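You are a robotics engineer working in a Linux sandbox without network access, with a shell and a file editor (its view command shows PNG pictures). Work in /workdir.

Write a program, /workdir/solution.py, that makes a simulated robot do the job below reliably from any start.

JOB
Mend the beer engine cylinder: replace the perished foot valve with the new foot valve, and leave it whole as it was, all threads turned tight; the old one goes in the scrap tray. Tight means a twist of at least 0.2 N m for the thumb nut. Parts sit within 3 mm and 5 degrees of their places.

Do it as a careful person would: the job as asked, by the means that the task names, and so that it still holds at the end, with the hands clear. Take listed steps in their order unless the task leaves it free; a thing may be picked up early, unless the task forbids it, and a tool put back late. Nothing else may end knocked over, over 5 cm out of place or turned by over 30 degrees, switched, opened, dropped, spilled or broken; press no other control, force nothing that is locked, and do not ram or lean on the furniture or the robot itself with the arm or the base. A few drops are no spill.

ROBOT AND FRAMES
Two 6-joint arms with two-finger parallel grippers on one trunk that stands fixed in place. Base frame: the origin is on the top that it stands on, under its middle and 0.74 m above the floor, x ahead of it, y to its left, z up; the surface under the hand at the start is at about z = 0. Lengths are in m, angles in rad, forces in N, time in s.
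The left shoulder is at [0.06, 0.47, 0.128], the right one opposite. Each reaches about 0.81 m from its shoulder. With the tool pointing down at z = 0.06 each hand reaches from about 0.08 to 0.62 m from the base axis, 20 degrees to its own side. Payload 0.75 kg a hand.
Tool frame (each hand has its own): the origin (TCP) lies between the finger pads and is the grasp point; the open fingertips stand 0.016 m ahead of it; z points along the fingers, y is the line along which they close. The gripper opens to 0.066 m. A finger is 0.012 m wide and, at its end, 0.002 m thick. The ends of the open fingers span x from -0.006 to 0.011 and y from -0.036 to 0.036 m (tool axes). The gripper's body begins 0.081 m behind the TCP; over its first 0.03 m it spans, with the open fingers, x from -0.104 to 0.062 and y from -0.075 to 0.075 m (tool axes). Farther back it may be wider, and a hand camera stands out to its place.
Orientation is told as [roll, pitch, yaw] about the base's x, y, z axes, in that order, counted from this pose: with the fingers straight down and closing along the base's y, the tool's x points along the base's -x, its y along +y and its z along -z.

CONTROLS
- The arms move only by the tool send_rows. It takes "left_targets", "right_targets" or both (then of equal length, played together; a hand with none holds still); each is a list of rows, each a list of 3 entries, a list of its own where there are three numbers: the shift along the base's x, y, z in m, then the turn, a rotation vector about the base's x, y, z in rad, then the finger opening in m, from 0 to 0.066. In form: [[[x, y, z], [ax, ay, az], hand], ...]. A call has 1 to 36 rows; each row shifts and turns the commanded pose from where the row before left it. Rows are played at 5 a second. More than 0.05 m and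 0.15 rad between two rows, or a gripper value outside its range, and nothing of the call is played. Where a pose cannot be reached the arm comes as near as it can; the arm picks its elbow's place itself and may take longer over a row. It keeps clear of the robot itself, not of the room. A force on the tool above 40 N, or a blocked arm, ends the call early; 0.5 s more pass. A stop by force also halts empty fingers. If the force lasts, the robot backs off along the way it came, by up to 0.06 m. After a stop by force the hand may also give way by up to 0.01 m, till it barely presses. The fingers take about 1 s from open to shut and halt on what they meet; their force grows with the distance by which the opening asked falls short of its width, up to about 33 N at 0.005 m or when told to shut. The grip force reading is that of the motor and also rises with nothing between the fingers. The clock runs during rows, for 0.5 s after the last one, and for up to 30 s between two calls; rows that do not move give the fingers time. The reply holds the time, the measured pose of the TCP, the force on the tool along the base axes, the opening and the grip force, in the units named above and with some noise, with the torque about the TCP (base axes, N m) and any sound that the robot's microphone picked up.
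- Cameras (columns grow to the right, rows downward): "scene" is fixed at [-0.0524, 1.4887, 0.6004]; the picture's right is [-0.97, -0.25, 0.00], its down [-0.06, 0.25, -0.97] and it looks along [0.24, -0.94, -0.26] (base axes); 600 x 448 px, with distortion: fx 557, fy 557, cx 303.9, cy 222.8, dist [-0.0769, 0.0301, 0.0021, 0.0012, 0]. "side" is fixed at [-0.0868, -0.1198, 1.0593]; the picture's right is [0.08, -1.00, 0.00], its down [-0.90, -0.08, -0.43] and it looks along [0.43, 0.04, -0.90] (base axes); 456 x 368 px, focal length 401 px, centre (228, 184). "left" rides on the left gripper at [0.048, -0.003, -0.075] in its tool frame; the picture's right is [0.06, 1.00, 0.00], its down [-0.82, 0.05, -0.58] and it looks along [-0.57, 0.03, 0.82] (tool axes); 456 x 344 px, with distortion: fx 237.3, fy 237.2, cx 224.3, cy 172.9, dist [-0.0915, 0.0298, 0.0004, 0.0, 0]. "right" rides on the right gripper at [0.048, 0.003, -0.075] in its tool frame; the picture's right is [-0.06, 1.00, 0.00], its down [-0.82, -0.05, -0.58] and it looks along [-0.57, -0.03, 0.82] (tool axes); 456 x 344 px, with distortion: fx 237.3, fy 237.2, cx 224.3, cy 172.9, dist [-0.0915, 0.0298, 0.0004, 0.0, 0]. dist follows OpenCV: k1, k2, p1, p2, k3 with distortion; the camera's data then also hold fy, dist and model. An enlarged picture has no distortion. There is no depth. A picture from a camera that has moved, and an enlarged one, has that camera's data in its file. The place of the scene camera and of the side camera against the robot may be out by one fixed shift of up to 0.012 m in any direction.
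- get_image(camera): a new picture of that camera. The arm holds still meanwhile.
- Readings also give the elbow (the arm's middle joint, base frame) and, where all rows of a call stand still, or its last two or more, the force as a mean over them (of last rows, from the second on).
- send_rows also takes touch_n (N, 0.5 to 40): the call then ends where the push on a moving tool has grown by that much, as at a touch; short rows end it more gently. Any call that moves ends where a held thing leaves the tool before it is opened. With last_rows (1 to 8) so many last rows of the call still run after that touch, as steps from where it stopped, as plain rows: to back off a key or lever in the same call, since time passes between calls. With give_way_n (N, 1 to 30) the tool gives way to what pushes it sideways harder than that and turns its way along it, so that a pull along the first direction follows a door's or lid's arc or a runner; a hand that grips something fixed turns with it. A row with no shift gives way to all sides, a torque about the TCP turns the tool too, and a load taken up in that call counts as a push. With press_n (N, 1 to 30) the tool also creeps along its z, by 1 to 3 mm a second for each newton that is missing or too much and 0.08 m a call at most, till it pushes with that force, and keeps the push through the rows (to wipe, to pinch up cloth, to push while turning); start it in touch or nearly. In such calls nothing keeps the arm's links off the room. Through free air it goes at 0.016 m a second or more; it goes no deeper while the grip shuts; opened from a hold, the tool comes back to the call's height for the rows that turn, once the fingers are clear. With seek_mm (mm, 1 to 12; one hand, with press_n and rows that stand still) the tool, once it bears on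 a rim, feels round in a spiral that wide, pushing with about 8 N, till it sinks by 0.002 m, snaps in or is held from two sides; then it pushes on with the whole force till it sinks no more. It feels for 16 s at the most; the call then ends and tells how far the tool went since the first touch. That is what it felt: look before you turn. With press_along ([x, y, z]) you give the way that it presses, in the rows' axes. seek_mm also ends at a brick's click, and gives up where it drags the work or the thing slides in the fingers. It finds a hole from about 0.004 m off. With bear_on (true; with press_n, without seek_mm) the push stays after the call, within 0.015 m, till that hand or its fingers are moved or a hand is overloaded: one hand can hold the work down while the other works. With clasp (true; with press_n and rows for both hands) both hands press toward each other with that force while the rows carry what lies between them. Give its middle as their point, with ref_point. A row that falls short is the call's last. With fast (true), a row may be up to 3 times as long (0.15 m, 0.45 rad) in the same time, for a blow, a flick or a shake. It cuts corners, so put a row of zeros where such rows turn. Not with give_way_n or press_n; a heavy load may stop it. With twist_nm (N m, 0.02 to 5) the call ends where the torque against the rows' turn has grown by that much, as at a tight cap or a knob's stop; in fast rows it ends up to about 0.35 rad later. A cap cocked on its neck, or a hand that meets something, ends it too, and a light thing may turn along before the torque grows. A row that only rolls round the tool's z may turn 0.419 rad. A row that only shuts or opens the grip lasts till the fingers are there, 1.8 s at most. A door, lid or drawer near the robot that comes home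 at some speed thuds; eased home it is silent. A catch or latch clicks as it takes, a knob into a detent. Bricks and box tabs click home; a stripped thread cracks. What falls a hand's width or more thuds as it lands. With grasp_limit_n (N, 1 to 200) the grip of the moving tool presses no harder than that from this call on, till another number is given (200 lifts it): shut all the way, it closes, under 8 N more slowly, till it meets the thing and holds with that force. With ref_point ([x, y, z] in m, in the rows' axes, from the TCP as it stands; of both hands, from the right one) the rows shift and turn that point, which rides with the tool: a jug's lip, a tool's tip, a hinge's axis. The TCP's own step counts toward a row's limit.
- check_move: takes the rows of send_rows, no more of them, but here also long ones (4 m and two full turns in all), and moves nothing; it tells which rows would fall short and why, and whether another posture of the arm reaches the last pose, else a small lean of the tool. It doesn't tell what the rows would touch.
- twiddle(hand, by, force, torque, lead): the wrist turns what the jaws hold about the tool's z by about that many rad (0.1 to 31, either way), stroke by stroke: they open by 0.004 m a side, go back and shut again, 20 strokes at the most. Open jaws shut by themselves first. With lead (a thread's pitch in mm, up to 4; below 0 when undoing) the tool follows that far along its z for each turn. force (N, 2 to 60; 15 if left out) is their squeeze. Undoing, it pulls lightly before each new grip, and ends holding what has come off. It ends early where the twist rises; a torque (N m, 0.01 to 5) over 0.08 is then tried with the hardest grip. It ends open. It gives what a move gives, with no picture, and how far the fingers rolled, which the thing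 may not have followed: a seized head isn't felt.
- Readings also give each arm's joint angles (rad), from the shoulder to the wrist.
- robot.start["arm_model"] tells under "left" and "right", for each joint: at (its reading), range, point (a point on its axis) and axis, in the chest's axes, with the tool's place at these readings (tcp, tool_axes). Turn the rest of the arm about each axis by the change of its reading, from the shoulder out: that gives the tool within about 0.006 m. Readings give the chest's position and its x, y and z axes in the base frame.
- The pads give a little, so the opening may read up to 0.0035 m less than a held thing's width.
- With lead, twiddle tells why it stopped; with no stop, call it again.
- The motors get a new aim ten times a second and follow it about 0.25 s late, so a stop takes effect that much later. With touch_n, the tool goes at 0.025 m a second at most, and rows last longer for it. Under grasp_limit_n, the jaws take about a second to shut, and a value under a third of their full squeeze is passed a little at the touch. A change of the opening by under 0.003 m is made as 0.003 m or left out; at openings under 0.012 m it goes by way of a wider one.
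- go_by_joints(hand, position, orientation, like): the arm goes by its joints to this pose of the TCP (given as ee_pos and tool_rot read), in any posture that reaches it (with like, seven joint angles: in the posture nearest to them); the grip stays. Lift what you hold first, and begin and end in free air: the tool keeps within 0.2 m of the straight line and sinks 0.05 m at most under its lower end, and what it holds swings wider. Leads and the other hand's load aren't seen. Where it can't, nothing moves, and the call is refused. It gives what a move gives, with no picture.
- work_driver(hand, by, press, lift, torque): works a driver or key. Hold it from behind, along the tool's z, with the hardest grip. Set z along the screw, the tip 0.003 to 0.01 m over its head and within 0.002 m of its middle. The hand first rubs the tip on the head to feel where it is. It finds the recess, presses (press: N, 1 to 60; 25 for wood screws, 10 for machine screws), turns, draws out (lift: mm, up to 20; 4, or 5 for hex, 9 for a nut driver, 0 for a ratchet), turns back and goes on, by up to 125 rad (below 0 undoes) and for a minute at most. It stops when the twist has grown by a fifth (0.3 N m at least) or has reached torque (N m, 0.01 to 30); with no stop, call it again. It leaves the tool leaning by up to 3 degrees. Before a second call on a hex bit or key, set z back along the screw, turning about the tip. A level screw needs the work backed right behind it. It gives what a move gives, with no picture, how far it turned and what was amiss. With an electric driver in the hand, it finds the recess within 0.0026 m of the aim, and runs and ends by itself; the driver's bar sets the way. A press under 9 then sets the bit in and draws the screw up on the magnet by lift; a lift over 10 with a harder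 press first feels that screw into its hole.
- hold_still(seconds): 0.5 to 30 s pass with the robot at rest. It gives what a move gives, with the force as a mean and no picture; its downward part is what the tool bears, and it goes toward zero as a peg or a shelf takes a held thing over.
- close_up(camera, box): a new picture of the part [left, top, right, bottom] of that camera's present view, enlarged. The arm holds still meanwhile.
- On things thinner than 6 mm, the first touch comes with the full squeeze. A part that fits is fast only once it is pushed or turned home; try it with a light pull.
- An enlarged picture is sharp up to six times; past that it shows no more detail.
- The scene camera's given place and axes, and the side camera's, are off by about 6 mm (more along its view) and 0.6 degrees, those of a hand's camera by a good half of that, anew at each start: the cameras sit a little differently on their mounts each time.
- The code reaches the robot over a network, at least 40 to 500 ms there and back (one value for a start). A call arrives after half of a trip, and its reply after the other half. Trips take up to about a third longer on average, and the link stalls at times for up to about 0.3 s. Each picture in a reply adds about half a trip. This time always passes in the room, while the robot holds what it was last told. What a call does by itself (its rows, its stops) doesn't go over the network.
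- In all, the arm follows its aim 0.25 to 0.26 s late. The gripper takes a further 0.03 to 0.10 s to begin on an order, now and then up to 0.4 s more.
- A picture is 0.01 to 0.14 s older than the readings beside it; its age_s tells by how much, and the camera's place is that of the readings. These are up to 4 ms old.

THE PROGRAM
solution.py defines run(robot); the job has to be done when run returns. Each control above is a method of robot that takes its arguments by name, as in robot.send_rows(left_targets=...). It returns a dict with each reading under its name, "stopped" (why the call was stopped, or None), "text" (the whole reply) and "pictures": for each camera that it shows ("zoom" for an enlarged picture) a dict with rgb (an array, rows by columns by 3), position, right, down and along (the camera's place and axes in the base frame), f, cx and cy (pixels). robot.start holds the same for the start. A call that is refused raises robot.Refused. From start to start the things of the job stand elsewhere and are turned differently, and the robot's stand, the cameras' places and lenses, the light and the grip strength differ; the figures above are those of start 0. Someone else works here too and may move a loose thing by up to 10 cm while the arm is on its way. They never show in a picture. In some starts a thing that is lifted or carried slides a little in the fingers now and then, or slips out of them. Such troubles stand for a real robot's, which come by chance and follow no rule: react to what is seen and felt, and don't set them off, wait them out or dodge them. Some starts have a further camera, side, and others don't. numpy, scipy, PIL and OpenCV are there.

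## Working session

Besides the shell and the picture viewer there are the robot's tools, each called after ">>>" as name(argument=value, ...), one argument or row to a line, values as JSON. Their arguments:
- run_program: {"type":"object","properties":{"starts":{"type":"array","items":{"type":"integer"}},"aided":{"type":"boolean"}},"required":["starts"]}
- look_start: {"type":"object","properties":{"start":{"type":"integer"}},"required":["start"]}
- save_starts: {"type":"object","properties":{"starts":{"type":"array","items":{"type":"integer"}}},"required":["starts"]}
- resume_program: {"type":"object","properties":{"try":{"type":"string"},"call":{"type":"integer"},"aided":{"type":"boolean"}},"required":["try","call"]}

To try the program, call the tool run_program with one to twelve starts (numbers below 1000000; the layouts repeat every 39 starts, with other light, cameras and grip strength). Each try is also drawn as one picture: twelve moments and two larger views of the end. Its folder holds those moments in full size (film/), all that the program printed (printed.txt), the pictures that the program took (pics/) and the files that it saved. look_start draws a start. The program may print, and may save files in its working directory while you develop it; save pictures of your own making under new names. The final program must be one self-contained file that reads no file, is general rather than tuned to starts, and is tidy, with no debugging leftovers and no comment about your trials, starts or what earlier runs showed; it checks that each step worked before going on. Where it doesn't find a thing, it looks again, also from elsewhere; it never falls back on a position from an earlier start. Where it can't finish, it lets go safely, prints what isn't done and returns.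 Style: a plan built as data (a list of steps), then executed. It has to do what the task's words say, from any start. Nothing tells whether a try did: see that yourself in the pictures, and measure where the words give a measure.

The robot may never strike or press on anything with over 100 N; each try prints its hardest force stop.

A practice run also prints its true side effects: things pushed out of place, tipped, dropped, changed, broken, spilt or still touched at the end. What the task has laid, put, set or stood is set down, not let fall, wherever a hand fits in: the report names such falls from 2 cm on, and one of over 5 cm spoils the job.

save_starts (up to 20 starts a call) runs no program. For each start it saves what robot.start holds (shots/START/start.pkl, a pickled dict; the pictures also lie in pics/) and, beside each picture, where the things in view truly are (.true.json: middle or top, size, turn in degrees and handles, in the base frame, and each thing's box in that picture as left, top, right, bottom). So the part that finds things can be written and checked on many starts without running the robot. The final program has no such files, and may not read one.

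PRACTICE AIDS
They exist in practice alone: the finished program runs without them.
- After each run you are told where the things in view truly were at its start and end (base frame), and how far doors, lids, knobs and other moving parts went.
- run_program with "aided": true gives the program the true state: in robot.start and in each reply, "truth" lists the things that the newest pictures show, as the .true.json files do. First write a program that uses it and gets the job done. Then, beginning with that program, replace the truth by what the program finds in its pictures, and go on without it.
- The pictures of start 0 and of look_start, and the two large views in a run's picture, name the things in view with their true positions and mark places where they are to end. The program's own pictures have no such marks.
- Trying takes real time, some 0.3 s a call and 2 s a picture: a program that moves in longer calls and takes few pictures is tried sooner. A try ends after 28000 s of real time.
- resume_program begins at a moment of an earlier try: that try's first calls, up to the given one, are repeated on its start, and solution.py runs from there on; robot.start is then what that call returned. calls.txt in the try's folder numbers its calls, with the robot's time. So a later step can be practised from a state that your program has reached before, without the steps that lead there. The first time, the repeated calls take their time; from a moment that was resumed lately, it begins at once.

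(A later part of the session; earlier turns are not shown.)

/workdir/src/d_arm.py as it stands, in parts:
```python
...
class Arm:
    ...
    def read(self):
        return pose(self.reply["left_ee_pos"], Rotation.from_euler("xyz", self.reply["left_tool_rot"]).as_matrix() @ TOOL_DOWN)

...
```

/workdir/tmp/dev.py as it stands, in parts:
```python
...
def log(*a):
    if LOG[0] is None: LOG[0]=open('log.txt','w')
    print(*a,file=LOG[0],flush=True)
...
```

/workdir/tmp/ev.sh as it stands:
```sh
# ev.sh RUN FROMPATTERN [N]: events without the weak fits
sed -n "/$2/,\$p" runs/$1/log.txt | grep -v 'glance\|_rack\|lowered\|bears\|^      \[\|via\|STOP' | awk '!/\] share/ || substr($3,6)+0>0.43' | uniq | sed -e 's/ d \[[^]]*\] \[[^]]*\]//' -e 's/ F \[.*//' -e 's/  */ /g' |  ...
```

>>> run_program(
  starts=[1,5,7,10,13,15,18,19,21,24,27,29],
)

```text
start 1: the program ran to its end; ended at 1247 s after 910 calls; force stops 0; side effects: none; picture: runs/062_start1/film.png
truly, at the start (base frame, m): foot valve middle [0.344, 0.364, 0.014], turned 38.0 degrees; valve cage middle [0.225, 0.242, 0.047], turned -88.0 degrees; steel barrel middle [0.225, 0.242, 0.097], turned -88.0 degrees; piston middle [0.225, 0.242, 0.136], turned -88.0 degrees; top cover middle [0.225, 0.242, 0.165], turned -88.0 degrees; thumb nut middle [0.223, 0.292, 0.172], turned -88.0 degrees; thumb nut middle [0.227, 0.192, 0.172], turned -88.0 degrees; scrap tray top [0.36, 0.081, 0.004], turned -119.0 degrees; tasting glass middle [0.307, -0.561, 0.035], turned 92.0 degrees; tasting glass middle [0.219, -0.564, 0.035], turned 92.0 degrees; tasting glass middle [0.395, -0.557, 0.035], turned 92.0 degrees; red miniature middle [0.398, -0.642, 0.053], turned -88.0 degrees;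 blue miniature middle [0.4, -0.708, 0.053], turned -88.0 degrees; leaflet middle [0.537, 0.202, 0.133], turned -88.0 degrees; leaflet middle [0.565, -0.264, 0.133], turned -88.0 degrees; green miniature middle [0.403, -0.774, 0.053], turned -88.0 degrees
truly, at the end (base frame, m): foot valve middle [0.224, 0.242, 0.035], turned -159.0 degrees; valve cage middle [0.225, 0.242, 0.047], turned -87.0 degrees; steel barrel middle [0.224, 0.242, 0.097], turned -87.0 degrees; piston middle [0.224, 0.242, 0.136], turned -88.0 degrees; top cover middle [0.224, 0.242, 0.165], turned -88.0 degrees; thumb nut middle [0.223, 0.292, 0.172], turned -83.0 degrees; thumb nut middle [0.227, 0.192, 0.172], turned 115.0 degrees; perished foot valve middle [0.352, 0.114, 0.018], turned 126.0 degrees; scrap tray top [0.358, 0.081, 0.004], turned -119.0 degrees; tasting glass middle [0.307, -0.561, 0.035], turned 92.0 degrees; tasting glass middle [0.219, -0.564, 0.035], turned 92.0 degrees; tasting glass middle [0.395, -0.557, 0.035], turned 92.0 degrees; red miniature middle [0.398, -0.642, 0.053], turned -88.0 degrees; blue miniature middle [0.4, -0.708, 0.053], turned -88.0 degrees; leaflet middle [0.537, 0.202, 0.133], turned -88.0 degrees; leaflet middle [0.565, -0.264, 0.133], turned -88.0 degrees
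drops {2: 0.64, 13: 0.39}
Trouble while trying to take off the left nut: injected drop
Trouble while trying to put back the cover: injected drop
Trouble while trying to run the left nut down: the fingers did not get the left nut
The cylinder is whole again with its new valve, and the old one is in the scrap tray.

start 5: the program ran to its end; ended at 1476 s after 766 calls; force stops 0; side effects: none; picture: runs/062_start5/film.png
truly, at the start (base frame, m): foot valve middle [0.518, 0.295, 0.014], turned 65.0 degrees; steel barrel middle [0.295, 0.164, 0.097], turned -96.0 degrees; piston middle [0.295, 0.164, 0.136], turned -96.0 degrees; top cover middle [0.295, 0.164, 0.165], turned -96.0 degrees; thumb nut middle [0.3, 0.214, 0.172], turned -96.0 degrees; thumb nut middle [0.29, 0.115, 0.172], turned -96.0 degrees; scrap tray top [0.358, 0.018, 0.004], turned -74.0 degrees; leaflet middle [0.555, -0.387, 0.133], turned -96.0 degrees; tasting glass middle [0.343, -0.651, 0.035], turned 84.0 degrees; tasting glass middle [0.255, -0.641, 0.035], turned 84.0 degrees; valve spindle middle [0.326, -0.241, 0.043], turned 84.0 degrees; coil spring middle [0.268, -0.235, 0.037], turned 84.0 degrees; red miniature middle [0.332, -0.735, 0.053], turned -96.0 degrees; tasting glass middle [0.168, -0.632, 0.035], turned 84.0 degrees; measure badge middle [0.332, -0.186, 0.022], turned -96.0 degrees; sealing ring middle [0.275, -0.177, 0.033], turned 84.0 degrees
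truly, at the end (base frame, m): foot valve middle [0.294, 0.165, 0.035], turned -54.0 degrees; valve cage middle [0.295, 0.164, 0.047], turned -97.0 degrees; steel barrel middle [0.294, 0.165, 0.098], turned -96.0 degrees; piston middle [0.294, 0.165, 0.136], turned -96.0 degrees; top cover middle [0.295, 0.165, 0.165], turned -97.0 degrees; thumb nut middle [0.3, 0.214, 0.173], turned 154.0 degrees; thumb nut middle [0.07, -0.089, 0.007], turned 137.0 degrees; perished foot valve middle [0.358, 0.017, 0.021], turned -87.0 degrees; scrap tray top [0.358, 0.018, 0.004], turned -74.0 degrees; leaflet middle [0.555, -0.387, 0.133], turned -96.0 degrees; tasting glass middle [0.343, -0.651, 0.035], turned 84.0 degrees; tasting glass middle [0.255, -0.641, 0.035], turned 84.0 degrees; valve spindle middle [0.326, -0.241, 0.043], turned 84.0 degrees; coil spring middle [0.268, -0.235, 0.037], turned 84.0 degrees; red miniature middle [0.332, -0.735, 0.053], turned -96.0 degrees; tasting glass middle [0.168, -0.632, 0.035], turned 84.0 degrees
drops {3: 0.38, 15: 0.38}
Trouble while trying to take off the right nut: injected drop
Trouble while trying to take off the right nut: the arm finds no way there
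Trouble while trying to run the right nut down: the arm finds no way there
Trouble while trying to run the right nut down: the arm finds no way there
Trouble while trying to run the right nut down: the arm finds no way there
Trouble while trying to run the right nut down: the arm finds no way there
Trouble while trying to run the right nut down: the arm finds no way there
Trouble while trying to run the right nut down: the arm finds no way there
Trouble while trying to run the right nut down: the arm finds no way there
Trouble while trying to run the right nut down: the arm finds no way there
Not done: run the right nut down; tighten the nuts; make sure that the cylinder is whole; make sure that the perished valve is in the scrap tray; take the hand clear

start 7: the program ran to its end; ended at 1408 s after 884 calls; force stops 0; side effects: none; picture: runs/062_start7/film.png
truly, at the start (base frame, m): foot valve middle [0.122, 0.229, 0.017], turned 5.0 degrees; valve cage middle [0.297, 0.19, 0.047], turned -85.0 degrees; steel barrel middle [0.297, 0.19, 0.097], turned -85.0 degrees; piston middle [0.297, 0.19, 0.136], turned -85.0 degrees; top cover middle [0.297, 0.19, 0.165], turned -85.0 degrees; thumb nut middle [0.292, 0.24, 0.172], turned -85.0 degrees; thumb nut middle [0.301, 0.14, 0.172], turned -85.0 degrees; scrap tray top [0.428, 0.021, 0.004], turned 143.0 degrees; tasting glass middle [0.329, -0.615, 0.035], turned 95.0 degrees; tasting glass middle [0.416, -0.607, 0.035], turned 95.0 degrees; tasting glass middle [0.504, -0.599, 0.035], turned 95.0 degrees; coil spring middle [0.349, -0.207, 0.037], turned 95.0 degrees; valve spindle middle [0.407, -0.201, 0.043], turned 95.0 degrees; leaflet middle [0.601, 0.266, 0.133], turned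 -88.0 degrees; red miniature middle [0.511, -0.684, 0.053], turned -85.0 degrees; sealing ring middle [0.344, -0.149, 0.033], turned 95.0 degrees
truly, at the end (base frame, m): foot valve middle [0.296, 0.191, 0.035], turned 159.0 degrees; valve cage middle [0.296, 0.191, 0.047], turned -101.0 degrees; steel barrel middle [0.297, 0.191, 0.097], turned -85.0 degrees; piston middle [0.297, 0.19, 0.136], turned -85.0 degrees; top cover middle [0.297, 0.19, 0.165], turned -85.0 degrees; thumb nut middle [0.292, 0.24, 0.172], turned 54.0 degrees; thumb nut middle [0.301, 0.14, 0.172], turned -84.0 degrees; perished foot valve middle [0.412, 0.032, 0.021], turned -85.0 degrees; scrap tray top [0.428, 0.02, 0.004], turned 143.0 degrees; tasting glass middle [0.329, -0.615, 0.035], turned 95.0 degrees; tasting glass middle [0.416, -0.607, 0.035], turned 95.0 degrees; tasting glass middle [0.504, -0.599, 0.035], turned 95.0 degrees; coil spring middle [0.349, -0.207, 0.037], turned 95.0 degrees; valve spindle middle [0.407, -0.201, 0.043], turned 95.0 degrees; red miniature middle [0.511, -0.684, 0.053], turned -85.0 degrees; leaflet middle [0.601, 0.266, 0.133], turned -88.0 degrees
drops {9: 0.45, 10: 0.15}
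Trouble while trying to fit the new valve: injected drop
Trouble while trying to put back the valve cage: injected drop
The cylinder is whole again with its new valve, and the old one is in the scrap tray.

start 10: the program ran to its end; ended at 1332 s after 878 calls; force stops 0; side effects: none; picture: runs/062_start10/film.png
truly, at the start (base frame, m): foot valve middle [0.373, 0.349, 0.017], turned -88.0 degrees; valve cage middle [0.303, 0.171, 0.047], turned -84.0 degrees; steel barrel middle [0.303, 0.171, 0.097], turned -84.0 degrees; piston middle [0.303, 0.171, 0.136], turned -84.0 degrees; top cover middle [0.303, 0.171, 0.165], turned -84.0 degrees; thumb nut middle [0.298, 0.221, 0.172], turned -84.0 degrees; thumb nut middle [0.309, 0.121, 0.172], turned -84.0 degrees; scrap tray top [0.429, -0.028, 0.004], turned -156.0 degrees; tasting glass middle [0.353, -0.634, 0.035], turned 96.0 degrees; tasting glass middle [0.44, -0.624, 0.035], turned 96.0 degrees; coil spring middle [0.365, -0.225, 0.037], turned 96.0 degrees; tasting glass middle [0.528, -0.614, 0.035], turned 96.0 degrees; valve spindle middle [0.422, -0.218, 0.043], turned 96.0 degrees; sealing ring middle [0.358, -0.167, 0.033], turned 96.0 degrees; red miniature middle [0.536, -0.699, 0.053], turned -84.0 degrees; measure badge middle [0.416, -0.163, 0.022], turned -84.0 degrees
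truly, at the end (base frame, m): foot valve middle [0.304, 0.172, 0.035], turned -85.0 degrees; valve cage middle [0.303, 0.171, 0.047], turned -83.0 degrees; steel barrel middle [0.304, 0.172, 0.097], turned -83.0 degrees; piston middle [0.303, 0.171, 0.136], turned -84.0 degrees; top cover middle [0.303, 0.171, 0.165], turned -84.0 degrees; thumb nut middle [0.298, 0.221, 0.172], turned 95.0 degrees; thumb nut middle [0.309, 0.121, 0.172], turned 25.0 degrees; perished foot valve middle [0.437, -0.032, 0.016], turned -75.0 degrees; scrap tray top [0.429, -0.028, 0.004], turned -156.0 degrees; tasting glass middle [0.353, -0.634, 0.035], turned 96.0 degrees; tasting glass middle [0.44, -0.624, 0.035], turned 96.0 degrees; coil spring middle [0.365, -0.225, 0.037], turned 96.0 degrees; valve spindle middle [0.422, -0.218, 0.043], turned 96.0 degrees; tasting glass middle [0.528, -0.614, 0.035], turned 96.0 degrees; sealing ring middle [0.358, -0.167, 0.033], turned 96.0 degrees; red miniature middle [0.536, -0.699, 0.053], turned -84.0 degrees
drops {8: 0.47, 3: 0.49}
Trouble while trying to take off the right nut: injected drop
Trouble while trying to put the perished valve in the scrap tray: injected drop
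The cylinder is whole again with its new valve, and the old one is in the scrap tray.

start 13: the program ran to its end; ended at 1348 s after 880 calls; force stops 0; side effects: none; picture: runs/062_start13/film.png
truly, at the start (base frame, m): foot valve middle [0.537, 0.376, 0.017], turned 60.0 degrees; valve cage middle [0.285, 0.168, 0.047], turned -96.0 degrees; steel barrel middle [0.285, 0.168, 0.097], turned -96.0 degrees; piston middle [0.285, 0.168, 0.136], turned -96.0 degrees; top cover middle [0.285, 0.168, 0.165], turned -96.0 degrees; thumb nut middle [0.29, 0.217, 0.172], turned -96.0 degrees; thumb nut middle [0.28, 0.118, 0.172], turned -96.0 degrees; scrap tray top [0.383, -0.016, 0.004], turned -119.0 degrees; leaflet middle [0.551, -0.381, 0.133], turned -96.0 degrees; tasting glass middle [0.341, -0.647, 0.035], turned 84.0 degrees; tasting glass middle [0.253, -0.638, 0.035], turned 84.0 degrees; valve spindle middle [0.32, -0.238, 0.043], turned 84.0 degrees; red miniature middle [0.331, -0.731, 0.053], turned -96.0 degrees; coil spring middle [0.262, -0.232, 0.037], turned 84.0 degrees; tasting glass middle [0.165, -0.629, 0.035], turned 84.0 degrees; measure badge middle [0.326, -0.182, 0.022], turned -96.0 degrees
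truly, at the end (base frame, m): foot valve middle [0.285, 0.168, 0.035], turned -3.0 degrees; valve cage middle [0.285, 0.168, 0.047], turned -67.0 degrees; steel barrel middle [0.285, 0.168, 0.097], turned -95.0 degrees; piston middle [0.285, 0.168, 0.136], turned -93.0 degrees; top cover middle [0.285, 0.168, 0.165], turned -96.0 degrees; thumb nut middle [0.29, 0.217, 0.172], turned -106.0 degrees; thumb nut middle [0.28, 0.118, 0.172], turned 2.0 degrees; perished foot valve middle [0.392, 0.003, 0.021], turned -89.0 degrees; scrap tray top [0.383, -0.016, 0.004], turned -119.0 degrees; leaflet middle [0.551, -0.381, 0.133], turned -96.0 degrees; tasting glass middle [0.341, -0.647, 0.035], turned 84.0 degrees; tasting glass middle [0.253, -0.638, 0.035], turned 84.0 degrees; valve spindle middle [0.32, -0.238, 0.043], turned 84.0 degrees; red miniature middle [0.331, -0.731, 0.053], turned -96.0 degrees; coil spring middle [0.262, -0.232, 0.037], turned 84.0 degrees; tasting glass middle [0.165, -0.629, 0.035], turned 84.0 degrees
drops {7: 0.65, 2: 0.78}
Trouble while trying to take off the left nut: injected drop
Trouble while trying to take out the valve cage: injected drop
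The cylinder is whole again with its new valve, and the old one is in the scrap tray.

start 15: the program ran to its end; ended at 1602 s after 986 calls; force stops 0; side effects: none; picture: runs/062_start15/film.png
truly, at the start (base frame, m): foot valve middle [0.199, 0.282, 0.017], turned 172.0 degrees; valve cage middle [0.262, 0.152, 0.047], turned -89.0 degrees; steel barrel middle [0.262, 0.152, 0.097], turned -89.0 degrees; piston middle [0.262, 0.151, 0.136], turned -89.0 degrees; top cover middle [0.262, 0.152, 0.165], turned -89.0 degrees; thumb nut middle [0.261, 0.201, 0.172], turned -89.0 degrees; thumb nut middle [0.264, 0.102, 0.172], turned -89.0 degrees; scrap tray top [0.378, 0.01, 0.004], turned -56.0 degrees; tasting glass middle [0.33, -0.652, 0.035], turned 91.0 degrees; tasting glass middle [0.242, -0.654, 0.035], turned 91.0 degrees; valve spindle middle [0.347, -0.247, 0.043], turned 91.0 degrees; coil spring middle [0.289, -0.248, 0.037], turned 91.0 degrees; tasting glass middle [0.418, -0.65, 0.035], turned 91.0 degrees; leaflet middle [0.594, -0.36, 0.133], turned -89.0 degrees; red miniature middle [0.419, -0.735, 0.053], turned -89.0 degrees; sealing ring middle [0.288, -0.19, 0.033], turned 91.0 degrees
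truly, at the end (base frame, m): foot valve middle [0.262, 0.152, 0.035], turned 127.0 degrees; valve cage middle [0.262, 0.151, 0.047], turned -89.0 degrees; steel barrel middle [0.263, 0.152, 0.097], turned -89.0 degrees; piston middle [0.262, 0.151, 0.136], turned -88.0 degrees; top cover middle [0.262, 0.152, 0.165], turned -89.0 degrees; thumb nut middle [0.261, 0.202, 0.172], turned 68.0 degrees; thumb nut middle [0.264, 0.102, 0.172], turned 77.0 degrees; perished foot valve middle [0.378, 0.011, 0.021], turned -88.0 degrees; scrap tray top [0.378, 0.01, 0.004], turned -56.0 degrees; tasting glass middle [0.33, -0.652, 0.035], turned 91.0 degrees; tasting glass middle [0.242, -0.654, 0.035], turned 91.0 degrees; valve spindle middle [0.347, -0.247, 0.043], turned 91.0 degrees; coil spring middle [0.289, -0.248, 0.037], turned 91.0 degrees; tasting glass middle [0.418, -0.65, 0.035], turned 91.0 degrees; leaflet middle [0.594, -0.36, 0.133], turned -89.0 degrees; red miniature middle [0.419, -0.735, 0.053], turned -89.0 degrees
drops {2: 0.65, 15: 0.94}
Trouble while trying to take off the left nut: injected drop
Trouble while trying to run the right nut down: injected drop
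Trouble while trying to run the right nut down: the arm was stopped (stopped in row 1 (left hand): the held thing left the tool; the commanded pose is now the measured one)
Trouble while trying to run the right nut down: the arm was stopped (stopped in row 2 (left hand): the held thing left the tool; the commanded pose is now the measured one)
The cylinder is whole again with its new valve, and the old one is in the scrap tray.

start 18: the program ran to its end; ended at 1316 s after 961 calls; force stops 0; side effects: none; picture: runs/062_start18/film.png
truly, at the start (base frame, m): foot valve middle [0.212, 0.326, 0.017], turned -70.0 degrees; valve cage middle [0.221, 0.187, 0.047], turned -85.0 degrees; steel barrel middle [0.221, 0.187, 0.097], turned -85.0 degrees; piston middle [0.221, 0.187, 0.136], turned -85.0 degrees; top cover middle [0.221, 0.187, 0.165], turned -85.0 degrees; thumb nut middle [0.217, 0.237, 0.172], turned -85.0 degrees; thumb nut middle [0.225, 0.138, 0.172], turned -85.0 degrees; scrap tray top [0.313, -0.046, 0.004], turned -95.0 degrees; tasting glass middle [0.335, -0.611, 0.035], turned 95.0 degrees; tasting glass middle [0.247, -0.618, 0.035], turned 95.0 degrees; tasting glass middle [0.422, -0.604, 0.035], turned 95.0 degrees; red miniature middle [0.428, -0.689, 0.053], turned -85.0 degrees; valve spindle middle [0.328, -0.205, 0.043], turned 95.0 degrees; coil spring middle [0.271, -0.21, 0.037], turned 95.0 degrees; leaflet middle [0.581, -0.305, 0.133], turned -85.0 degrees; leaflet middle [0.538, 0.194, 0.133], turned -82.0 degrees
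truly, at the end (base frame, m): foot valve middle [0.222, 0.187, 0.035], turned 178.0 degrees; valve cage middle [0.22, 0.187, 0.047], turned -89.0 degrees; steel barrel middle [0.221, 0.188, 0.097], turned -31.0 degrees; piston middle [0.221, 0.188, 0.136], turned -88.0 degrees; top cover middle [0.22, 0.188, 0.165], turned -86.0 degrees; thumb nut middle [0.217, 0.237, 0.172], turned -38.0 degrees; thumb nut middle [0.225, 0.138, 0.172], turned -7.0 degrees; perished foot valve middle [0.312, -0.047, 0.021], turned -67.0 degrees; scrap tray top [0.313, -0.046, 0.004], turned -95.0 degrees; tasting glass middle [0.335, -0.611, 0.035], turned 95.0 degrees; tasting glass middle [0.247, -0.618, 0.035], turned 95.0 degrees; tasting glass middle [0.422, -0.604, 0.035], turned 95.0 degrees; red miniature middle [0.428, -0.689, 0.053], turned -85.0 degrees; valve spindle middle [0.328, -0.205, 0.043], turned 95.0 degrees; leaflet middle [0.538, 0.194, 0.133], turned -82.0 degrees; coil spring middle [0.271, -0.21, 0.037], turned 95.0 degrees
drops {13: 0.36, 11: 0.61}
Trouble while trying to fit the new valve: the arm was stopped (stopped in row 4 (left hand): the held thing left the tool; the commanded pose is now the measured one)
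Trouble while trying to put back the barrel: injected drop
Trouble while trying to put back the barrel: the arm was stopped (stopped in row 5 (left hand): the held thing left the tool; the commanded pose is now the measured one)
Trouble while trying to put back the cover: injected drop
Trouble while trying to tighten the nuts: the arm was stopped (stopped in row 19 (left hand): the held thing left the tool; the commanded pose is now the measured one)
The cylinder is whole again with its new valve, and the old one is in the scrap tray.

start 19: the program ran to its end; ended at 1082 s after 842 calls; force stops 0; side effects: none; picture: runs/062_start19/film.png
truly, at the start (base frame, m): foot valve middle [0.514, 0.365, 0.025], turned 24.0 degrees; valve cage middle [0.322, 0.144, 0.047], turned -93.0 degrees; steel barrel middle [0.322, 0.144, 0.097], turned -93.0 degrees; piston middle [0.322, 0.144, 0.136], turned -93.0 degrees; top cover middle [0.322, 0.144, 0.165], turned -93.0 degrees; thumb nut middle [0.325, 0.194, 0.172], turned -93.0 degrees; thumb nut middle [0.32, 0.094, 0.172], turned -93.0 degrees; scrap tray top [0.296, -0.021, 0.004], turned 10.0 degrees; coil spring middle [0.318, -0.257, 0.037], turned 87.0 degrees; tasting glass middle [0.327, -0.663, 0.035], turned 87.0 degrees; valve spindle middle [0.376, -0.26, 0.043], turned 87.0 degrees; tasting glass middle [0.239, -0.658, 0.035], turned 87.0 degrees; tasting glass middle [0.415, -0.667, 0.035], turned 87.0 degrees; leaflet middle [0.612, -0.393, 0.133], turned -93.0 degrees; sealing ring middle [0.321, -0.199, 0.033], turned 87.0 degrees; measure badge middle [0.379, -0.204, 0.022], turned -93.0 degrees
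truly, at the end (base frame, m): foot valve middle [0.322, 0.145, 0.035], turned -6.0 degrees; valve cage middle [0.322, 0.145, 0.047], turned -94.0 degrees; steel barrel middle [0.322, 0.145, 0.097], turned -93.0 degrees; piston middle [0.323, 0.144, 0.136], turned -93.0 degrees; top cover middle [0.322, 0.145, 0.165], turned -93.0 degrees; thumb nut middle [0.325, 0.194, 0.172], turned -17.0 degrees; thumb nut middle [0.32, 0.094, 0.172], turned -138.0 degrees; perished foot valve middle [0.294, -0.02, 0.021], turned -98.0 degrees; scrap tray top [0.296, -0.021, 0.004], turned 10.0 degrees; coil spring middle [0.318, -0.257, 0.037], turned 87.0 degrees; tasting glass middle [0.327, -0.663, 0.035], turned 87.0 degrees; valve spindle middle [0.376, -0.26, 0.043], turned 87.0 degrees; tasting glass middle [0.239, -0.658, 0.035], turned 87.0 degrees; tasting glass middle [0.415, -0.667, 0.035], turned 87.0 degrees; leaflet middle [0.612, -0.393, 0.133], turned -93.0 degrees; sealing ring middle [0.321, -0.199, 0.033], turned 87.0 degrees
drops {2: 0.46, 3: 0.55}
Trouble while trying to take off the left nut: injected drop
Trouble while trying to take off the right nut: injected drop
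The cylinder is whole again with its new valve, and the old one is in the scrap tray.

start 21: the program ran to its end; ended at 1547 s after 987 calls; force stops 0; side effects: none; picture: runs/062_start21/film.png
truly, at the start (base frame, m): foot valve middle [0.439, 0.235, 0.014], turned 172.0 degrees; valve cage middle [0.285, 0.164, 0.047], turned -93.0 degrees; steel barrel middle [0.285, 0.164, 0.097], turned -93.0 degrees; piston middle [0.285, 0.164, 0.136], turned -93.0 degrees; top cover middle [0.285, 0.164, 0.165], turned -93.0 degrees; thumb nut middle [0.288, 0.214, 0.172], turned -93.0 degrees; thumb nut middle [0.282, 0.114, 0.172], turned -93.0 degrees; scrap tray top [0.348, 0.017, 0.004], turned 59.0 degrees; tasting glass middle [0.288, -0.643, 0.035], turned 87.0 degrees; tasting glass middle [0.376, -0.648, 0.035], turned 87.0 degrees; tasting glass middle [0.2, -0.638, 0.035], turned 87.0 degrees; valve spindle middle [0.337, -0.24, 0.043], turned 87.0 degrees; leaflet middle [0.574, -0.373, 0.133], turned -93.0 degrees; coil spring middle [0.279, -0.237, 0.037], turned 87.0 degrees; red miniature middle [0.37, -0.733, 0.053], turned -93.0 degrees; sealing ring middle [0.283, -0.179, 0.033], turned 87.0 degrees
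truly, at the end (base frame, m): foot valve middle [0.285, 0.164, 0.035], turned 96.0 degrees; valve cage middle [0.285, 0.164, 0.047], turned -84.0 degrees; steel barrel middle [0.284, 0.165, 0.097], turned -93.0 degrees; piston middle [0.285, 0.164, 0.136], turned -67.0 degrees; top cover middle [0.285, 0.164, 0.165], turned -93.0 degrees; thumb nut middle [0.288, 0.214, 0.172], turned 162.0 degrees; thumb nut middle [0.282, 0.114, 0.172], turned -62.0 degrees; perished foot valve middle [0.346, 0.019, 0.021], turned -92.0 degrees; scrap tray top [0.348, 0.017, 0.004], turned 59.0 degrees; tasting glass middle [0.288, -0.643, 0.035], turned 87.0 degrees; tasting glass middle [0.376, -0.648, 0.035], turned 87.0 degrees; tasting glass middle [0.2, -0.638, 0.035], turned 87.0 degrees; valve spindle middle [0.337, -0.24, 0.043], turned 87.0 degrees; leaflet middle [0.574, -0.373, 0.133], turned -93.0 degrees; coil spring middle [0.279, -0.237, 0.037], turned 87.0 degrees; red miniature middle [0.37, -0.733, 0.053], turned -93.0 degrees
drops {10: 0.42, 5: 0.26}
Trouble while trying to take out the piston: injected drop
Trouble while trying to take out the piston: the arm finds no way there
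Trouble while trying to put back the valve cage: injected drop
The cylinder is whole again with its new valve, and the old one is in the scrap tray.

start 24: the program ran to its end; ended at 1347 s after 943 calls; force stops 0; side effects: none; picture: runs/062_start24/film.png
truly, at the start (base frame, m): foot valve middle [0.417, 0.269, 0.017], turned 38.0 degrees; valve cage middle [0.303, 0.187, 0.047], turned -91.0 degrees; steel barrel middle [0.303, 0.187, 0.097], turned -91.0 degrees; piston middle [0.303, 0.187, 0.136], turned -91.0 degrees; top cover middle [0.303, 0.187, 0.165], turned -91.0 degrees; thumb nut middle [0.304, 0.237, 0.172], turned -91.0 degrees; thumb nut middle [0.302, 0.137, 0.172], turned -91.0 degrees; scrap tray top [0.396, 0.037, 0.004], turned 170.0 degrees; tasting glass middle [0.334, -0.619, 0.035], turned 89.0 degrees; tasting glass middle [0.246, -0.617, 0.035], turned 89.0 degrees; tasting glass middle [0.422, -0.621, 0.035], turned 89.0 degrees; coil spring middle [0.312, -0.213, 0.037], turned 89.0 degrees; red miniature middle [0.419, -0.706, 0.053], turned -91.0 degrees; valve spindle middle [0.37, -0.214, 0.043], turned 89.0 degrees; leaflet middle [0.611, -0.34, 0.133], turned -91.0 degrees; blue miniature middle [0.418, -0.772, 0.053], turned -91.0 degrees
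truly, at the end (base frame, m): foot valve middle [0.303, 0.187, 0.035], turned 135.0 degrees; valve cage middle [0.303, 0.187, 0.047], turned -92.0 degrees; steel barrel middle [0.303, 0.188, 0.097], turned -91.0 degrees; piston middle [0.303, 0.188, 0.136], turned -91.0 degrees; top cover middle [0.304, 0.188, 0.165], turned -92.0 degrees; thumb nut middle [0.304, 0.237, 0.172], turned -90.0 degrees; thumb nut middle [0.302, 0.137, 0.172], turned -53.0 degrees; perished foot valve middle [0.396, 0.038, 0.021], turned -115.0 degrees; scrap tray top [0.396, 0.037, 0.004], turned 170.0 degrees; tasting glass middle [0.334, -0.619, 0.035], turned 89.0 degrees; tasting glass middle [0.246, -0.617, 0.035], turned 89.0 degrees; tasting glass middle [0.422, -0.621, 0.035], turned 89.0 degrees; red miniature middle [0.419, -0.706, 0.053], turned -91.0 degrees; coil spring middle [0.312, -0.213, 0.037], turned 89.0 degrees; valve spindle middle [0.37, -0.214, 0.043], turned 89.0 degrees; leaflet middle [0.611, -0.34, 0.133], turned -91.0 degrees
drops {13: 0.68, 9: 0.58}
Trouble while trying to fit the new valve: injected drop
Trouble while trying to put back the cover: injected drop
The cylinder is whole again with its new valve, and the old one is in the scrap tray.

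start 27: the program ran to its end; ended at 1205 s after 501 calls; force stops 0; side effects: old valve was dropped, not set down; picture: runs/062_start27/film.png
truly, at the start (base frame, m): foot valve middle [0.453, 0.148, 0.017], turned 60.0 degrees; valve cage middle [0.329, 0.123, 0.047], turned -95.0 degrees; steel barrel middle [0.329, 0.123, 0.097], turned -95.0 degrees; piston middle [0.329, 0.123, 0.136], turned -95.0 degrees; top cover middle [0.329, 0.123, 0.165], turned -95.0 degrees; thumb nut middle [0.334, 0.173, 0.172], turned -95.0 degrees; thumb nut middle [0.324, 0.074, 0.172], turned -95.0 degrees; scrap tray top [0.415, -0.048, 0.004], turned 80.0 degrees; valve spindle middle [0.367, -0.282, 0.043], turned 85.0 degrees; coil spring middle [0.309, -0.276, 0.037], turned 85.0 degrees; tasting glass middle [0.302, -0.683, 0.035], turned 85.0 degrees; tasting glass middle [0.215, -0.674, 0.035], turned 85.0 degrees; tasting glass middle [0.39, -0.691, 0.035], turned 85.0 degrees; leaflet middle [0.598, -0.424, 0.133], turned -95.0 degrees; sealing ring middle [0.314, -0.219, 0.033], turned 85.0 degrees; measure badge middle [0.372, -0.226, 0.022], turned -95.0 degrees
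truly, at the end (base frame, m): foot valve middle [0.453, 0.148, 0.017], turned 60.0 degrees; valve cage middle [0.502, 0.203, 0.013], turned -32.0 degrees; steel barrel middle [0.101, 0.096, 0.058], turned -95.0 degrees; piston middle [0.422, 0.375, 0.076], turned -50.0 degrees; top cover middle [0.344, 0.315, 0.016], turned -66.0 degrees; thumb nut middle [0.191, 0.136, 0.007], turned 135.0 degrees; thumb nut middle [0.18, 0.061, 0.007], turned 129.0 degrees; perished foot valve middle [0.324, 0.138, 0.048], turned -179.0 degrees; scrap tray top [0.415, -0.048, 0.004], turned 80.0 degrees; valve spindle middle [0.367, -0.282, 0.043], turned 85.0 degrees; coil spring middle [0.309, -0.276, 0.037], turned 85.0 degrees; tasting glass middle [0.302, -0.683, 0.035], turned 85.0 degrees; tasting glass middle [0.215, -0.674, 0.035], turned 85.0 degrees; tasting glass middle [0.39, -0.691, 0.035], turned 85.0 degrees; leaflet middle [0.598, -0.424, 0.133], turned -95.0 degrees; sealing ring middle [0.314, -0.219, 0.033], turned 85.0 degrees
drops {7: 0.61, 8: 0.17}
Trouble while trying to take out the valve cage: injected drop
Trouble while trying to put the perished valve in the scrap tray: injected drop
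Trouble while trying to put the perished valve in the scrap tray: the old valve was not found
Trouble while trying to put the perished valve in the scrap tray: dev: no more searching
Trouble while trying to put the perished valve in the scrap tray: dev: no more searching
Trouble while trying to put the perished valve in the scrap tray: dev: no more searching
Trouble while trying to put the perished valve in the scrap tray: dev: no more searching
Trouble while trying to put the perished valve in the scrap tray: dev: no more searching
Trouble while trying to put the perished valve in the scrap tray: dev: no more searching
Not done: put the perished valve in the scrap tray; fit the new valve; put back the valve cage; put back the barrel; put back the piston; put back the cover; run the left nut down; run the right nut down; tighten the nuts; make sure that the cylinder is whole; make sure that the perished valve is in the scrap tray; take the hand clear

start 29: the program ran to its end; ended at 1433 s after 954 calls; force stops 0; side effects: none; picture: runs/062_start29/film.png
truly, at the start (base frame, m): foot valve middle [0.506, 0.175, 0.017], turned 126.0 degrees; valve cage middle [0.338, 0.147, 0.047], turned -97.0 degrees; steel barrel middle [0.338, 0.147, 0.097], turned -97.0 degrees; piston middle [0.338, 0.147, 0.136], turned -97.0 degrees; top cover middle [0.338, 0.147, 0.165], turned -97.0 degrees; thumb nut middle [0.344, 0.197, 0.172], turned -97.0 degrees; thumb nut middle [0.332, 0.098, 0.172], turned -97.0 degrees; scrap tray top [0.356, -0.058, 0.004], turned -120.0 degrees; leaflet middle [0.592, -0.407, 0.133], turned -97.0 degrees; tasting glass middle [0.376, -0.668, 0.035], turned 83.0 degrees; valve spindle middle [0.364, -0.259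, 0.043], turned 83.0 degrees; tasting glass middle [0.289, -0.657, 0.035], turned 83.0 degrees; coil spring middle [0.307, -0.252, 0.037], turned 83.0 degrees; tasting glass middle [0.201, -0.647, 0.035], turned 83.0 degrees; measure badge middle [0.371, -0.203, 0.022], turned -97.0 degrees; red miniature middle [0.365, -0.752, 0.053], turned -97.0 degrees
truly, at the end (base frame, m): foot valve middle [0.339, 0.148, 0.035], turned 94.0 degrees; valve cage middle [0.337, 0.147, 0.047], turned 129.0 degrees; steel barrel middle [0.337, 0.147, 0.097], turned -97.0 degrees; piston middle [0.338, 0.148, 0.136], turned -97.0 degrees; top cover middle [0.337, 0.148, 0.165], turned -97.0 degrees; thumb nut middle [0.344, 0.197, 0.172], turned 124.0 degrees; thumb nut middle [0.332, 0.098, 0.172], turned -153.0 degrees; perished foot valve middle [0.354, -0.045, 0.016], turned -127.0 degrees; scrap tray top [0.355, -0.058, 0.004], turned -120.0 degrees; leaflet middle [0.592, -0.407, 0.133], turned -97.0 degrees; valve spindle middle [0.364, -0.259, 0.043], turned 83.0 degrees; tasting glass middle [0.376, -0.668, 0.035], turned 83.0 degrees; tasting glass middle [0.289, -0.657, 0.035], turned 83.0 degrees; coil spring middle [0.307, -0.252, 0.037], turned 83.0 degrees; tasting glass middle [0.201, -0.647, 0.035], turned 83.0 degrees; measure badge middle [0.371, -0.203, 0.022], turned -97.0 degrees
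drops {10: 0.72, 13: 0.24}
Trouble while trying to fit the new valve: the hand has no room at the new valve
Trouble while trying to put back the valve cage: injected drop
Trouble while trying to put back the cover: injected drop
The cylinder is whole again with its new valve, and the old one is in the scrap tray.
```

```bash
cd /workdir; sh tmp/ev.sh 062_start5 'STEP 3' 42 150 | tail -28; echo ...; sh tmp/ev.sh 062_start5 'STEP 15' 8 170; echo == 27; sed -n '/STEP 8/,$p' runs/062_start27/log.txt | grep -v glance | sed -e 's/ d \[[^]]*\] \[[^]]*\]//' -e 's/  */ /g' | cut -c1-120 | head -36
```

```text
 stroke t=470 off [1.6 0.5 2. ] [ 0.2 -0.1 0. ]
 shut on right nut: 23.1
 stroke t=485 off [ 1.6 -0. 0.9] [ 0.1 -0.2 0. ]
 pull 5.7 0.3999999999999999
 choose room 0.028 clutter 0.00 yaw 31.7 lean [-0.5 1.1] at [136. 84. 19.1]
 SOUND heard: thud
INJECTED DROP right nut
TROUBLE injected drop t 492.1 call 248 at [ 76. 21.8 202.7] ['unscrew:2004', 'put_by:1805', 'set_down:1778', 'travel:1352', 'reach:1348', 'go:980', 'd
 DROPPED right nut [ 75.8 21.4 183.7]
 find right nut
 [134_right_nut] share 0.76/0.73 n 80 at [-196.3 -273.1 1.1] tilt 0.8 yaw -0.1
 [136_right_nut] share 0.77/0.70 n 130 at [-196.8 -274. -3.8] tilt 1.4 yaw -0.1
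 choose room 0.028 clutter 0.00 yaw -60.0 lean [6.3 2.1] at [-193.9 -277.2 18.1]
TROUBLE the arm finds no way there t 805.9 call 340 at [-208.7 77.6 209.5] ['unscrew:1990', 'park:1867', 'stand_up:1856', 'take_anyhow:1848', 'take:17
 choose room 0.02 clutter 0.00 yaw -45.1 lean [ 0. -0.] at [-195.3 -273.6 18.2]
STEP 4 take off the cover t=806 call 340 cpu 268
 choose room 0.028 clutter 0.00 yaw -90.0 lean [ 0. -0.] at [ 0. -2. 172.]
 [141_cover] share 0.82/0.79 n 279 at [ -0.3 0.3 148.8] tilt 0.5 yaw 0.1
 grip at t=839 off [-0.6 -1.3 0.2] [-0.4 -0. -0.3]
 shut on cover: 57.8
 choose room 0.028 clutter 0.00 yaw -135.3 lean [-0.3 0.3] at [-134.3 -174.3 23.3]
 [142_held] share 0.81/0.80 n 277 at [ 3.3 0.1 23. ] tilt 179.6 yaw 89.8
 [143_cover] share 0.84/0.82 n 297 at [-133.1 -171.1 -1.2] tilt 0.2 yaw -44.9
STEP 5 take out the piston t=859 call 372 cpu 270
 choose room 0.028 clutter 0.00 yaw -90.0 lean [-5. -0.] at [ 0. -0.6 182.1]
 [145_sight] share 0.75/0.72 n 131 
 [146_piston] share 0.71/0.69 n 100 at [-0.3 0.5 58.1] tilt 0.4 yaw 0.0
 grip at t=886 off [ 0.6 -0.2 -1.2] [ 0. -0.2 0.3]
...
STEP 15 run the right nut down t=1466 call 765 cpu 291
 choose room 0.02 clutter 0.00 yaw -45.1 lean [ 0. -0.] at [-195.3 -273.6 18.2]
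TROUBLE the arm finds no way there t 1466.4 call 765 at [ -0.7 51.4 238. ] ['run_down:2049', 'start_nut:2013', 'fetch:1863', 'take:1745', 'travel:1353']
 choose room 0.02 clutter 0.00 yaw -45.1 lean [ 0. -0.] at [-195.3 -273.6 18.2]
TROUBLE the arm finds no way there t 1466.4 call 765 at [ -0.7 51.4 238. ] ['run_down:2049', 'start_nut:2013', 'fetch:1863', 'take:1745', 'travel:1353']
 choose room 0.02 clutter 0.00 yaw -45.1 lean [ 0. -0.] at [-195.3 -273.6 18.2]
TROUBLE the arm finds no way there t 1466.4 call 765 at [ -0.7 51.4 238. ] ['run_down:2049', 'start_nut:2013', 'fetch:1863', 'take:1745', 'travel:1353']
 choose room 0.02 clutter 0.00 yaw -45.1 lean [ 0. -0.] at [-195.3 -273.6 18.2]
== 27
STEP 8 put the perished valve in the scrap tray t=518 call 308 cpu 38
 [062_tray] share 0.83/0.79 n 69 at [ 92.3 -167.1 -0. ] tilt 0.0 yaw 85.2
 choose room 0.028 clutter 0.00 yaw -57.0 lean [-1.7 -1.1] at [ 0.8 -1.2 58.1]
 choose room 0.028 clutter 0.00 yaw -57.0 lean [-1.7 -1.1] at [ 0.8 -1.2 58.1]
 choose room 0.028 clutter 0.00 yaw -57.0 lean [-1.7 -1.1] at [ 0.8 -1.2 58.1]
 [063_sight] share 0.81/0.78 n 381 
 [064_old_valve] share 0.79/0.75 n 202 at [-0.1 -0.1 17.7] tilt 0.3 yaw 0.0
 grip at t=544 off [-0.4 0.4 0.5] [ 0. 0.3 -0. ] F [-3.1, 3.5, -0.5] Tz 0.06 o 40.2 q5 -0.23
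 shut on old valve: 9.4
 SOUND heard: thud
INJECTED DROP old valve
TROUBLE injected drop t 555.0 call 334 at [ 33.3 -73.7 220.4] ['scrap:1897', 'in_tray:1878', '<genexpr>:1407', 'stand_of
 DROPPED old valve [ 35.1 -75.5 180.5]
 find old valve
 [065_old_valve] share 0.59/0.27 n 90 at [ 28.7 -56.4 6.3] tilt 74.1 yaw -91.1
 [066_old_valve] share 0.37/0.35 n 117 at [ 123.4 -130.1 26.4] tilt 127.3 yaw -147.6
 [067_old_valve] share 0.24/0.18 n 86 at [120.1 15.2 7.1] tilt 57.3 yaw 89.1
 [068_old_valve] share 0.23/0.19 n 139 at [139.7 28.7 19.1] tilt 67.9 yaw -178.9
 [070_old_valve] share 0.30/0.27 n 112 at [ 10.1 -41.7 59.9] tilt 122.5 yaw 117.4
 [071_old_valve] share 0.22/0.19 n 115 at [ 124.9 -107.1 23. ] tilt 93.3 yaw 117.0
 [072_old_valve] share 0.33/0.28 n 83 at [ 17.2 -61.8 20.6] tilt 126.1 yaw 152.0
 [073_old_valve] share 0.32/0.30 n 107 at [ 73. -126.8 18.4] tilt 88.3 yaw 92.8
 [074_old_valve] share 0.39/0.32 n 75 at [ 38.3 -43.6 4.5] tilt 80.9 yaw -89.7
 [075_old_valve] share 0.30/0.29 n 89 at [-27.1 48.6 25.2] tilt 120.8 yaw -30.1
 [077_old_valve] share 0.42/0.34 n 163 at [ 6.8 -68.1 40.9] tilt 66.7 yaw -0.7
 [078_old_valve] share 0.38/0.35 n 105 at [ 119. -132.6 28.3] tilt 118.1 yaw -150.1
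 [079_old_valve] share 0.22/0.13 n 86 at [ 34.9 -101. 17.3] tilt 82.4 yaw -26.4
 [080_old_valve] share 0.37/0.34 n 102 at [ 125.2 -130.1 30.5] tilt 128.0 yaw -119.8
 [081_old_valve] share 0.39/0.25 n 116 at [108.8 46.3 11.6] tilt 90.0 yaw 149.6
 [082_old_valve] share 0.16/0.14 n 106 at [41.8 -5.5 26.7] tilt 125.8 yaw -152.1
 [084_old_valve] share 0.23/0.21 n 132 at [ 17.6 -29.3 63. ] tilt 135.9 yaw 62.2
 [085_old_valve] share 0.29/0.25 n 109 at [ 118.6 -182.4 13. ] tilt 56.4 yaw 154.5
 [086_old_valve] share 0.26/0.23 n 77 at [ 166.4 -122.4 9.8] tilt 88.5 yaw 175.8
 [087_old_valve] share 0.23/0.20 n 129 at [135.9 49.3 5.7] tilt 55.0 yaw -151.1
 [088_old_valve] share 0.25/0.18 n 136 at [155. 175.7 26.8] tilt 114.8 yaw 120.8
 [090_old_valve] share 0.29/0.23 n 98 at [114.7 32.3 32.5] tilt 124.3 yaw -92.2
```

```bash
cd /workdir && sh tmp/ev.sh 062_start29 'STEP 9' 16 170; echo == 21;  sh tmp/ev.sh 062_start21 'INJECTED DROP piston' 14 170; echo == 1; sh tmp/ev.sh 062_start1 'STEP 14' 20 150;  echo == 15; sh tmp/ev.sh 062_start15 'INJECTED DROP right' 30 150
```

```text
STEP 9 fit the new valve t=483 call 319 cpu 32
 choose room 0.028 clutter 0.00 yaw -27.1 lean [-0.9 -1.8] at [167.3 43.9 38.7]
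 find new valve
 FLIPPED 1.5776724986132384 44.99106627382091
 [061_new_valve] share 0.66/0.61 n 167 at [117.8 14.2 0.5] tilt 55.8 yaw -150.5
TROUBLE the hand has no room at the new valve t 489.8 call 323 at [103.3 76.8 207.4] ['seat:1937', 'fetch:1863', 'take:1741']
 choose room 0.028 clutter 0.12 yaw -149.7 lean [-13. 22.3] at [132.6 23.2 23. ]
 [065_new_valve] share 0.59/0.56 n 377 at [116.5 15.2 1.4] tilt 56.5 yaw 30.5
 grip at t=520 off [ 0.1 -0.5 -1.1] [ 0.2 0.3 -0.1]
 shut on new valve: 22.1
 choose room 0.028 clutter 0.00 yaw -59.9 lean [25.5 15.2] at [-64.3 285.7 26. ]
 [066_held] share 0.66/0.62 n 223 at [-6.3 -0.2 25.5] tilt 151.2 yaw 1.3
 [067_new_valve] share 0.75/0.74 n 295 at [-67.7 291.2 0.1] tilt 0.4 yaw 120.0
 choose room 0.028 clutter 0.00 yaw 63.0 lean [ 1.8 -0.9] at [-67.1 292.5 40.2]
 [068_new_valve] share 0.65/0.59 n 423 at [-68.7 292.6 0.5] tilt 0.3 yaw 120.0
 grip at t=550 off [ 0.3 -0.1 0. ] [ 0.1 -0.3 -0.6]
== 21
INJECTED DROP piston
TROUBLE injected drop t 446.2 call 280 at [-47. -91.5 257.2] ['park:1871', 'put_by:1805', 'set_down:1778', 'travel:1352', 'reach:1348', 'go:980', 'dropping:2252']
 DROPPED piston [-47.7 -88.8 135.4]
 find piston
 [078_piston] share 0.76/0.73 n 128 at [-188.6 -209.1 31.2] tilt 99.8 yaw -59.5
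 [080_piston] share 0.72/0.71 n 300 at [-191.3 -210.3 30.9] tilt 100.0 yaw -59.6
 choose room 0.02 clutter 0.00 yaw -60.0 lean [15.6 9. ] at [-189.3 -212.6 69.8]
 slide [43.3 25. 0. ] t=551 off [0.8 1.1 2.7] [0.2 0. 0. ]
 slid t=557 off [ 39.5 27. -31. ] [ 0. 0.5 -0.8]
 find piston
 [082_piston] share 0.71/0.68 n 131 at [-194.7 -212. 27.9] tilt 100.0 yaw -60.6
 [083_piston] share 0.73/0.68 n 290 at [-193.8 -211.9 27.4] tilt 97.9 yaw -61.9
 choose room 0.02 clutter 0.00 yaw -150.0 lean [ 0. 18.] at [-200.2 -212.6 69.8]
TROUBLE the arm finds no way there t 569.3 call 333 at [-157.7 -110.1 205.8] ['park:1867', 'stand_up:1856', 'take_anyhow:1847', 'slide_out:1829', 'travel:1353']
== 1
STEP 14 run the left nut down t=791 call 599 cpu 94
 choose room 0.004 clutter 0.00 yaw -30.4 lean [ 0. -0.] at [ 99.6 -13. 18.2]
 [116_left_nut] share 0.70/0.70 n 176 at [ 99.7 -13. -4.1] tilt 1.2 yaw 59.6
 grip at t=805 off [0.1 0.6 1.2] [0.1 0.1 0.1]
 shut on left nut: 0.0
TROUBLE the fingers did not get the left nut t 806.1 call 611 at [101.1 -14. 20.3] ['run_down:2049', 'start_nut:2013', 'fetch:1863', 'take:1760', 'shu
 choose room 0.004 clutter 0.04 yaw 29.6 lean [ 0. -0.] at [ 99.6 -12.5 18.1]
 find left nut
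 [119_left_nut] share 0.76/0.70 n 112 at [155.5 -36.6 -1. ] tilt 0.6 yaw -0.0
 [121_left_nut] share 0.68/0.61 n 133 at [154.9 -35. -2.3] tilt 1.1 yaw 0.0
 choose room 0.02 clutter 0.00 yaw 30.0 lean [ 0. -0.] at [154.9 -34.9 18.1]
 [122_left_nut] share 0.60/0.58 n 269 at [154.1 -35.9 -1.1] tilt 1.4 yaw 120.0
 grip at t=840 off [ 0.4 0.3 -0.9] [ 0.1 -0.1 -0.4]
 shut on left nut: 24.4
 [123_held] share 0.54/0.51 n 243 at [ 1.1 0. 19.3] tilt 179.4 yaw 89.6
 [124_held] share 0.56/0.54 n 243 at [ 1.1 0.1 19.4] tilt 179.2 yaw 89.6
 [125_sight] share 0.86/0.85 n 29 
 gate 0.177 try 0 t=860 off [ 0. -1. 0.] [-0. -0.8 0.1]
 in? t=861 off [-0.4 -1.3 -3.3] [ 0.2 0.3 -0. ]
 in? t=862 off [-0.6 -0.3 -6.8] [-0.4 -0.3 -0.1]
== 15
INJECTED DROP right nut
TROUBLE injected drop t 1034.8 call 662 at [ 0.4 -57.6 231.5] ['run_down:2049', 'start_nut:2014', 'over_rod:1970', 'travel:1352', 'reach:1348', 'go:98
 DROPPED right nut [ 0.2 -56.3 213.2]
 find right nut
 [126_right_nut] share 0.58/0.55 n 169 at [-18.9 -52.5 181. ] tilt 87.5 yaw -155.3
 choose room 0.02 clutter 0.00 yaw 21.6 lean [ 16.7 -42.3] at [-32.6 -57.9 191.3]
 [132_right_nut] share 0.49/0.45 n 233 at [-18.4 -55.7 175.1] tilt 88.7 yaw -151.5
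 grip at t=1090 off [-0.3 0.6 -0. ] [0. 0. 0.]
 shut on right nut: 22.8
 choose room 0.028 clutter 0.00 yaw 29.6 lean [-20.9 36.7] at [ 26.3 227.6 16. ]
 [133_held] share 0.59/0.56 n 214 at [-6.6 0.1 18.1] tilt 135.7 yaw -0.5
 [134_right_nut] share 0.59/0.57 n 268 at [ 20.2 224.6 -3.1] tilt 1.3 yaw -149.9
 choose room 0.028 clutter 0.00 yaw 120.1 lean [ 0. -0.] at [ 20.2 225.1 18.2]
 [135_right_nut] share 0.58/0.56 n 274 at [ 19.5 224.2 -0.4] tilt 0.5 yaw -149.9
 grip at t=1119 off [-0.4 -0.2 -1.5] [-0. -0.5 -0.2]
 shut on right nut: 22.8
TROUBLE the arm was stopped (stopped in row 1 (left hand): the held thing left the tool; the commanded pose is now the measured one) t 1124.6 call 709
 DROPPED right nut [ 16.9 222.7 47.6]
 find right nut
 [136_right_nut] share 0.69/0.66 n 135 at [ 17.2 223. -1.7] tilt 0.9 yaw 0.0
 [137_right_nut] share 0.59/0.52 n 134 at [ 15.8 223.8 -1. ] tilt 2.0 yaw 0.1
 choose room 0.028 clutter 0.00 yaw -89.9 lean [ 0. -0.] at [ 15.8 223.3 18.5]
 [138_right_nut] share 0.57/0.53 n 266 at [ 16.6 223.2 -0.5] tilt 1.3 yaw 0.1
 grip at t=1158 off [-1.3 0.9 -1.4] [ 0.4 0.1 -0.1]
 shut on right nut: 23.9
TROUBLE the arm was stopped (stopped in row 2 (left hand): the held thing left the tool; the commanded pose is now the measured one) t 1162.7 call 730
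 DROPPED right nut [ 15.6 221.7 45.9]
 find right nut
 [140_right_nut] share 0.62/0.56 n 223 at [ 2. 258. 13.9] tilt 178.5 yaw 180.0
 [142_right_nut] share 0.66/0.63 n 210 at [ 1.9 258. 13.6] tilt 178.5 yaw -180.0
```

```bash
cd /workdir && cat > tmp/t58.py <<'E'
import glob,re
n=0
for d in sorted(glob.glob('runs/0*')):
    try: L=open(d+'/log.txt').read().splitlines()
    except: continue
    name='';out=[]
    for l in L:
        m=re.search(r'shut on (.*):',l)
        if m: name=m[1]
        m=re.search(r'_held\] share (\S+)/\S+ n \d+ d \[([^]]*)\]',l)
        if m:
            v=[float(x) for x in m[2].split()]; n+=1
            if v[2]>2.8: out.append(f'{name}:{v[2]}')
        if l.startswith('TROUBLE') and 'left the tool' in l: out.append(f"{name}:OUT@"+re.findall(r"'(\w+):",l)[-3]+'/z'+re.search(r'at \[([^]]*)\]',l)[1].split()[2])
    if out: print(d[5:],' | '.join(out))
print(n)
E
python3 tmp/t58.py
```

```text
047_start13 left nut:OUT@go/z23.6 | left nut:OUT@go/z69.1
047_start22 right nut:OUT@go/z94.2
051_start404 barrel:3.3
051_start405 left nut:OUT@reach/z105.3 | left nut:OUT@free_hand/z185.1
051_start407 barrel:OUT@reach/z272.7
051_start411 cover:5.0
051_start412 piston:10.0
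051_start413 cage:4.4
051_start414 barrel:9.4 | barrel:3.6
053_start12 barrel:7.7
053_start20 left nut:OUT@go/z213.5 | left nut:OUT@roll/z188.9 | barrel:8.2
053_start25 barrel:OUT@go/z156.4
053_start31 left nut:OUT@roll/z181.6
053_start6 cage:6.0
053_start8 right nut:6.1 | cover:OUT@go/z116.7
053_start9 left nut:OUT@roll/z182.
054_start8 :OUT@plumb/z52.1
061_start4 right nut:OUT@reach/z233.8
062_start13 cover:11.7
062_start15 right nut:OUT@go/z65.3 | right nut:OUT@go/z63.7
062_start18 cage:3.1 | new valve:OUT@go/z187.8 | barrel:OUT@go/z177.5 | cover:4.5 | left nut:OUT@roll/z181.7
783
```

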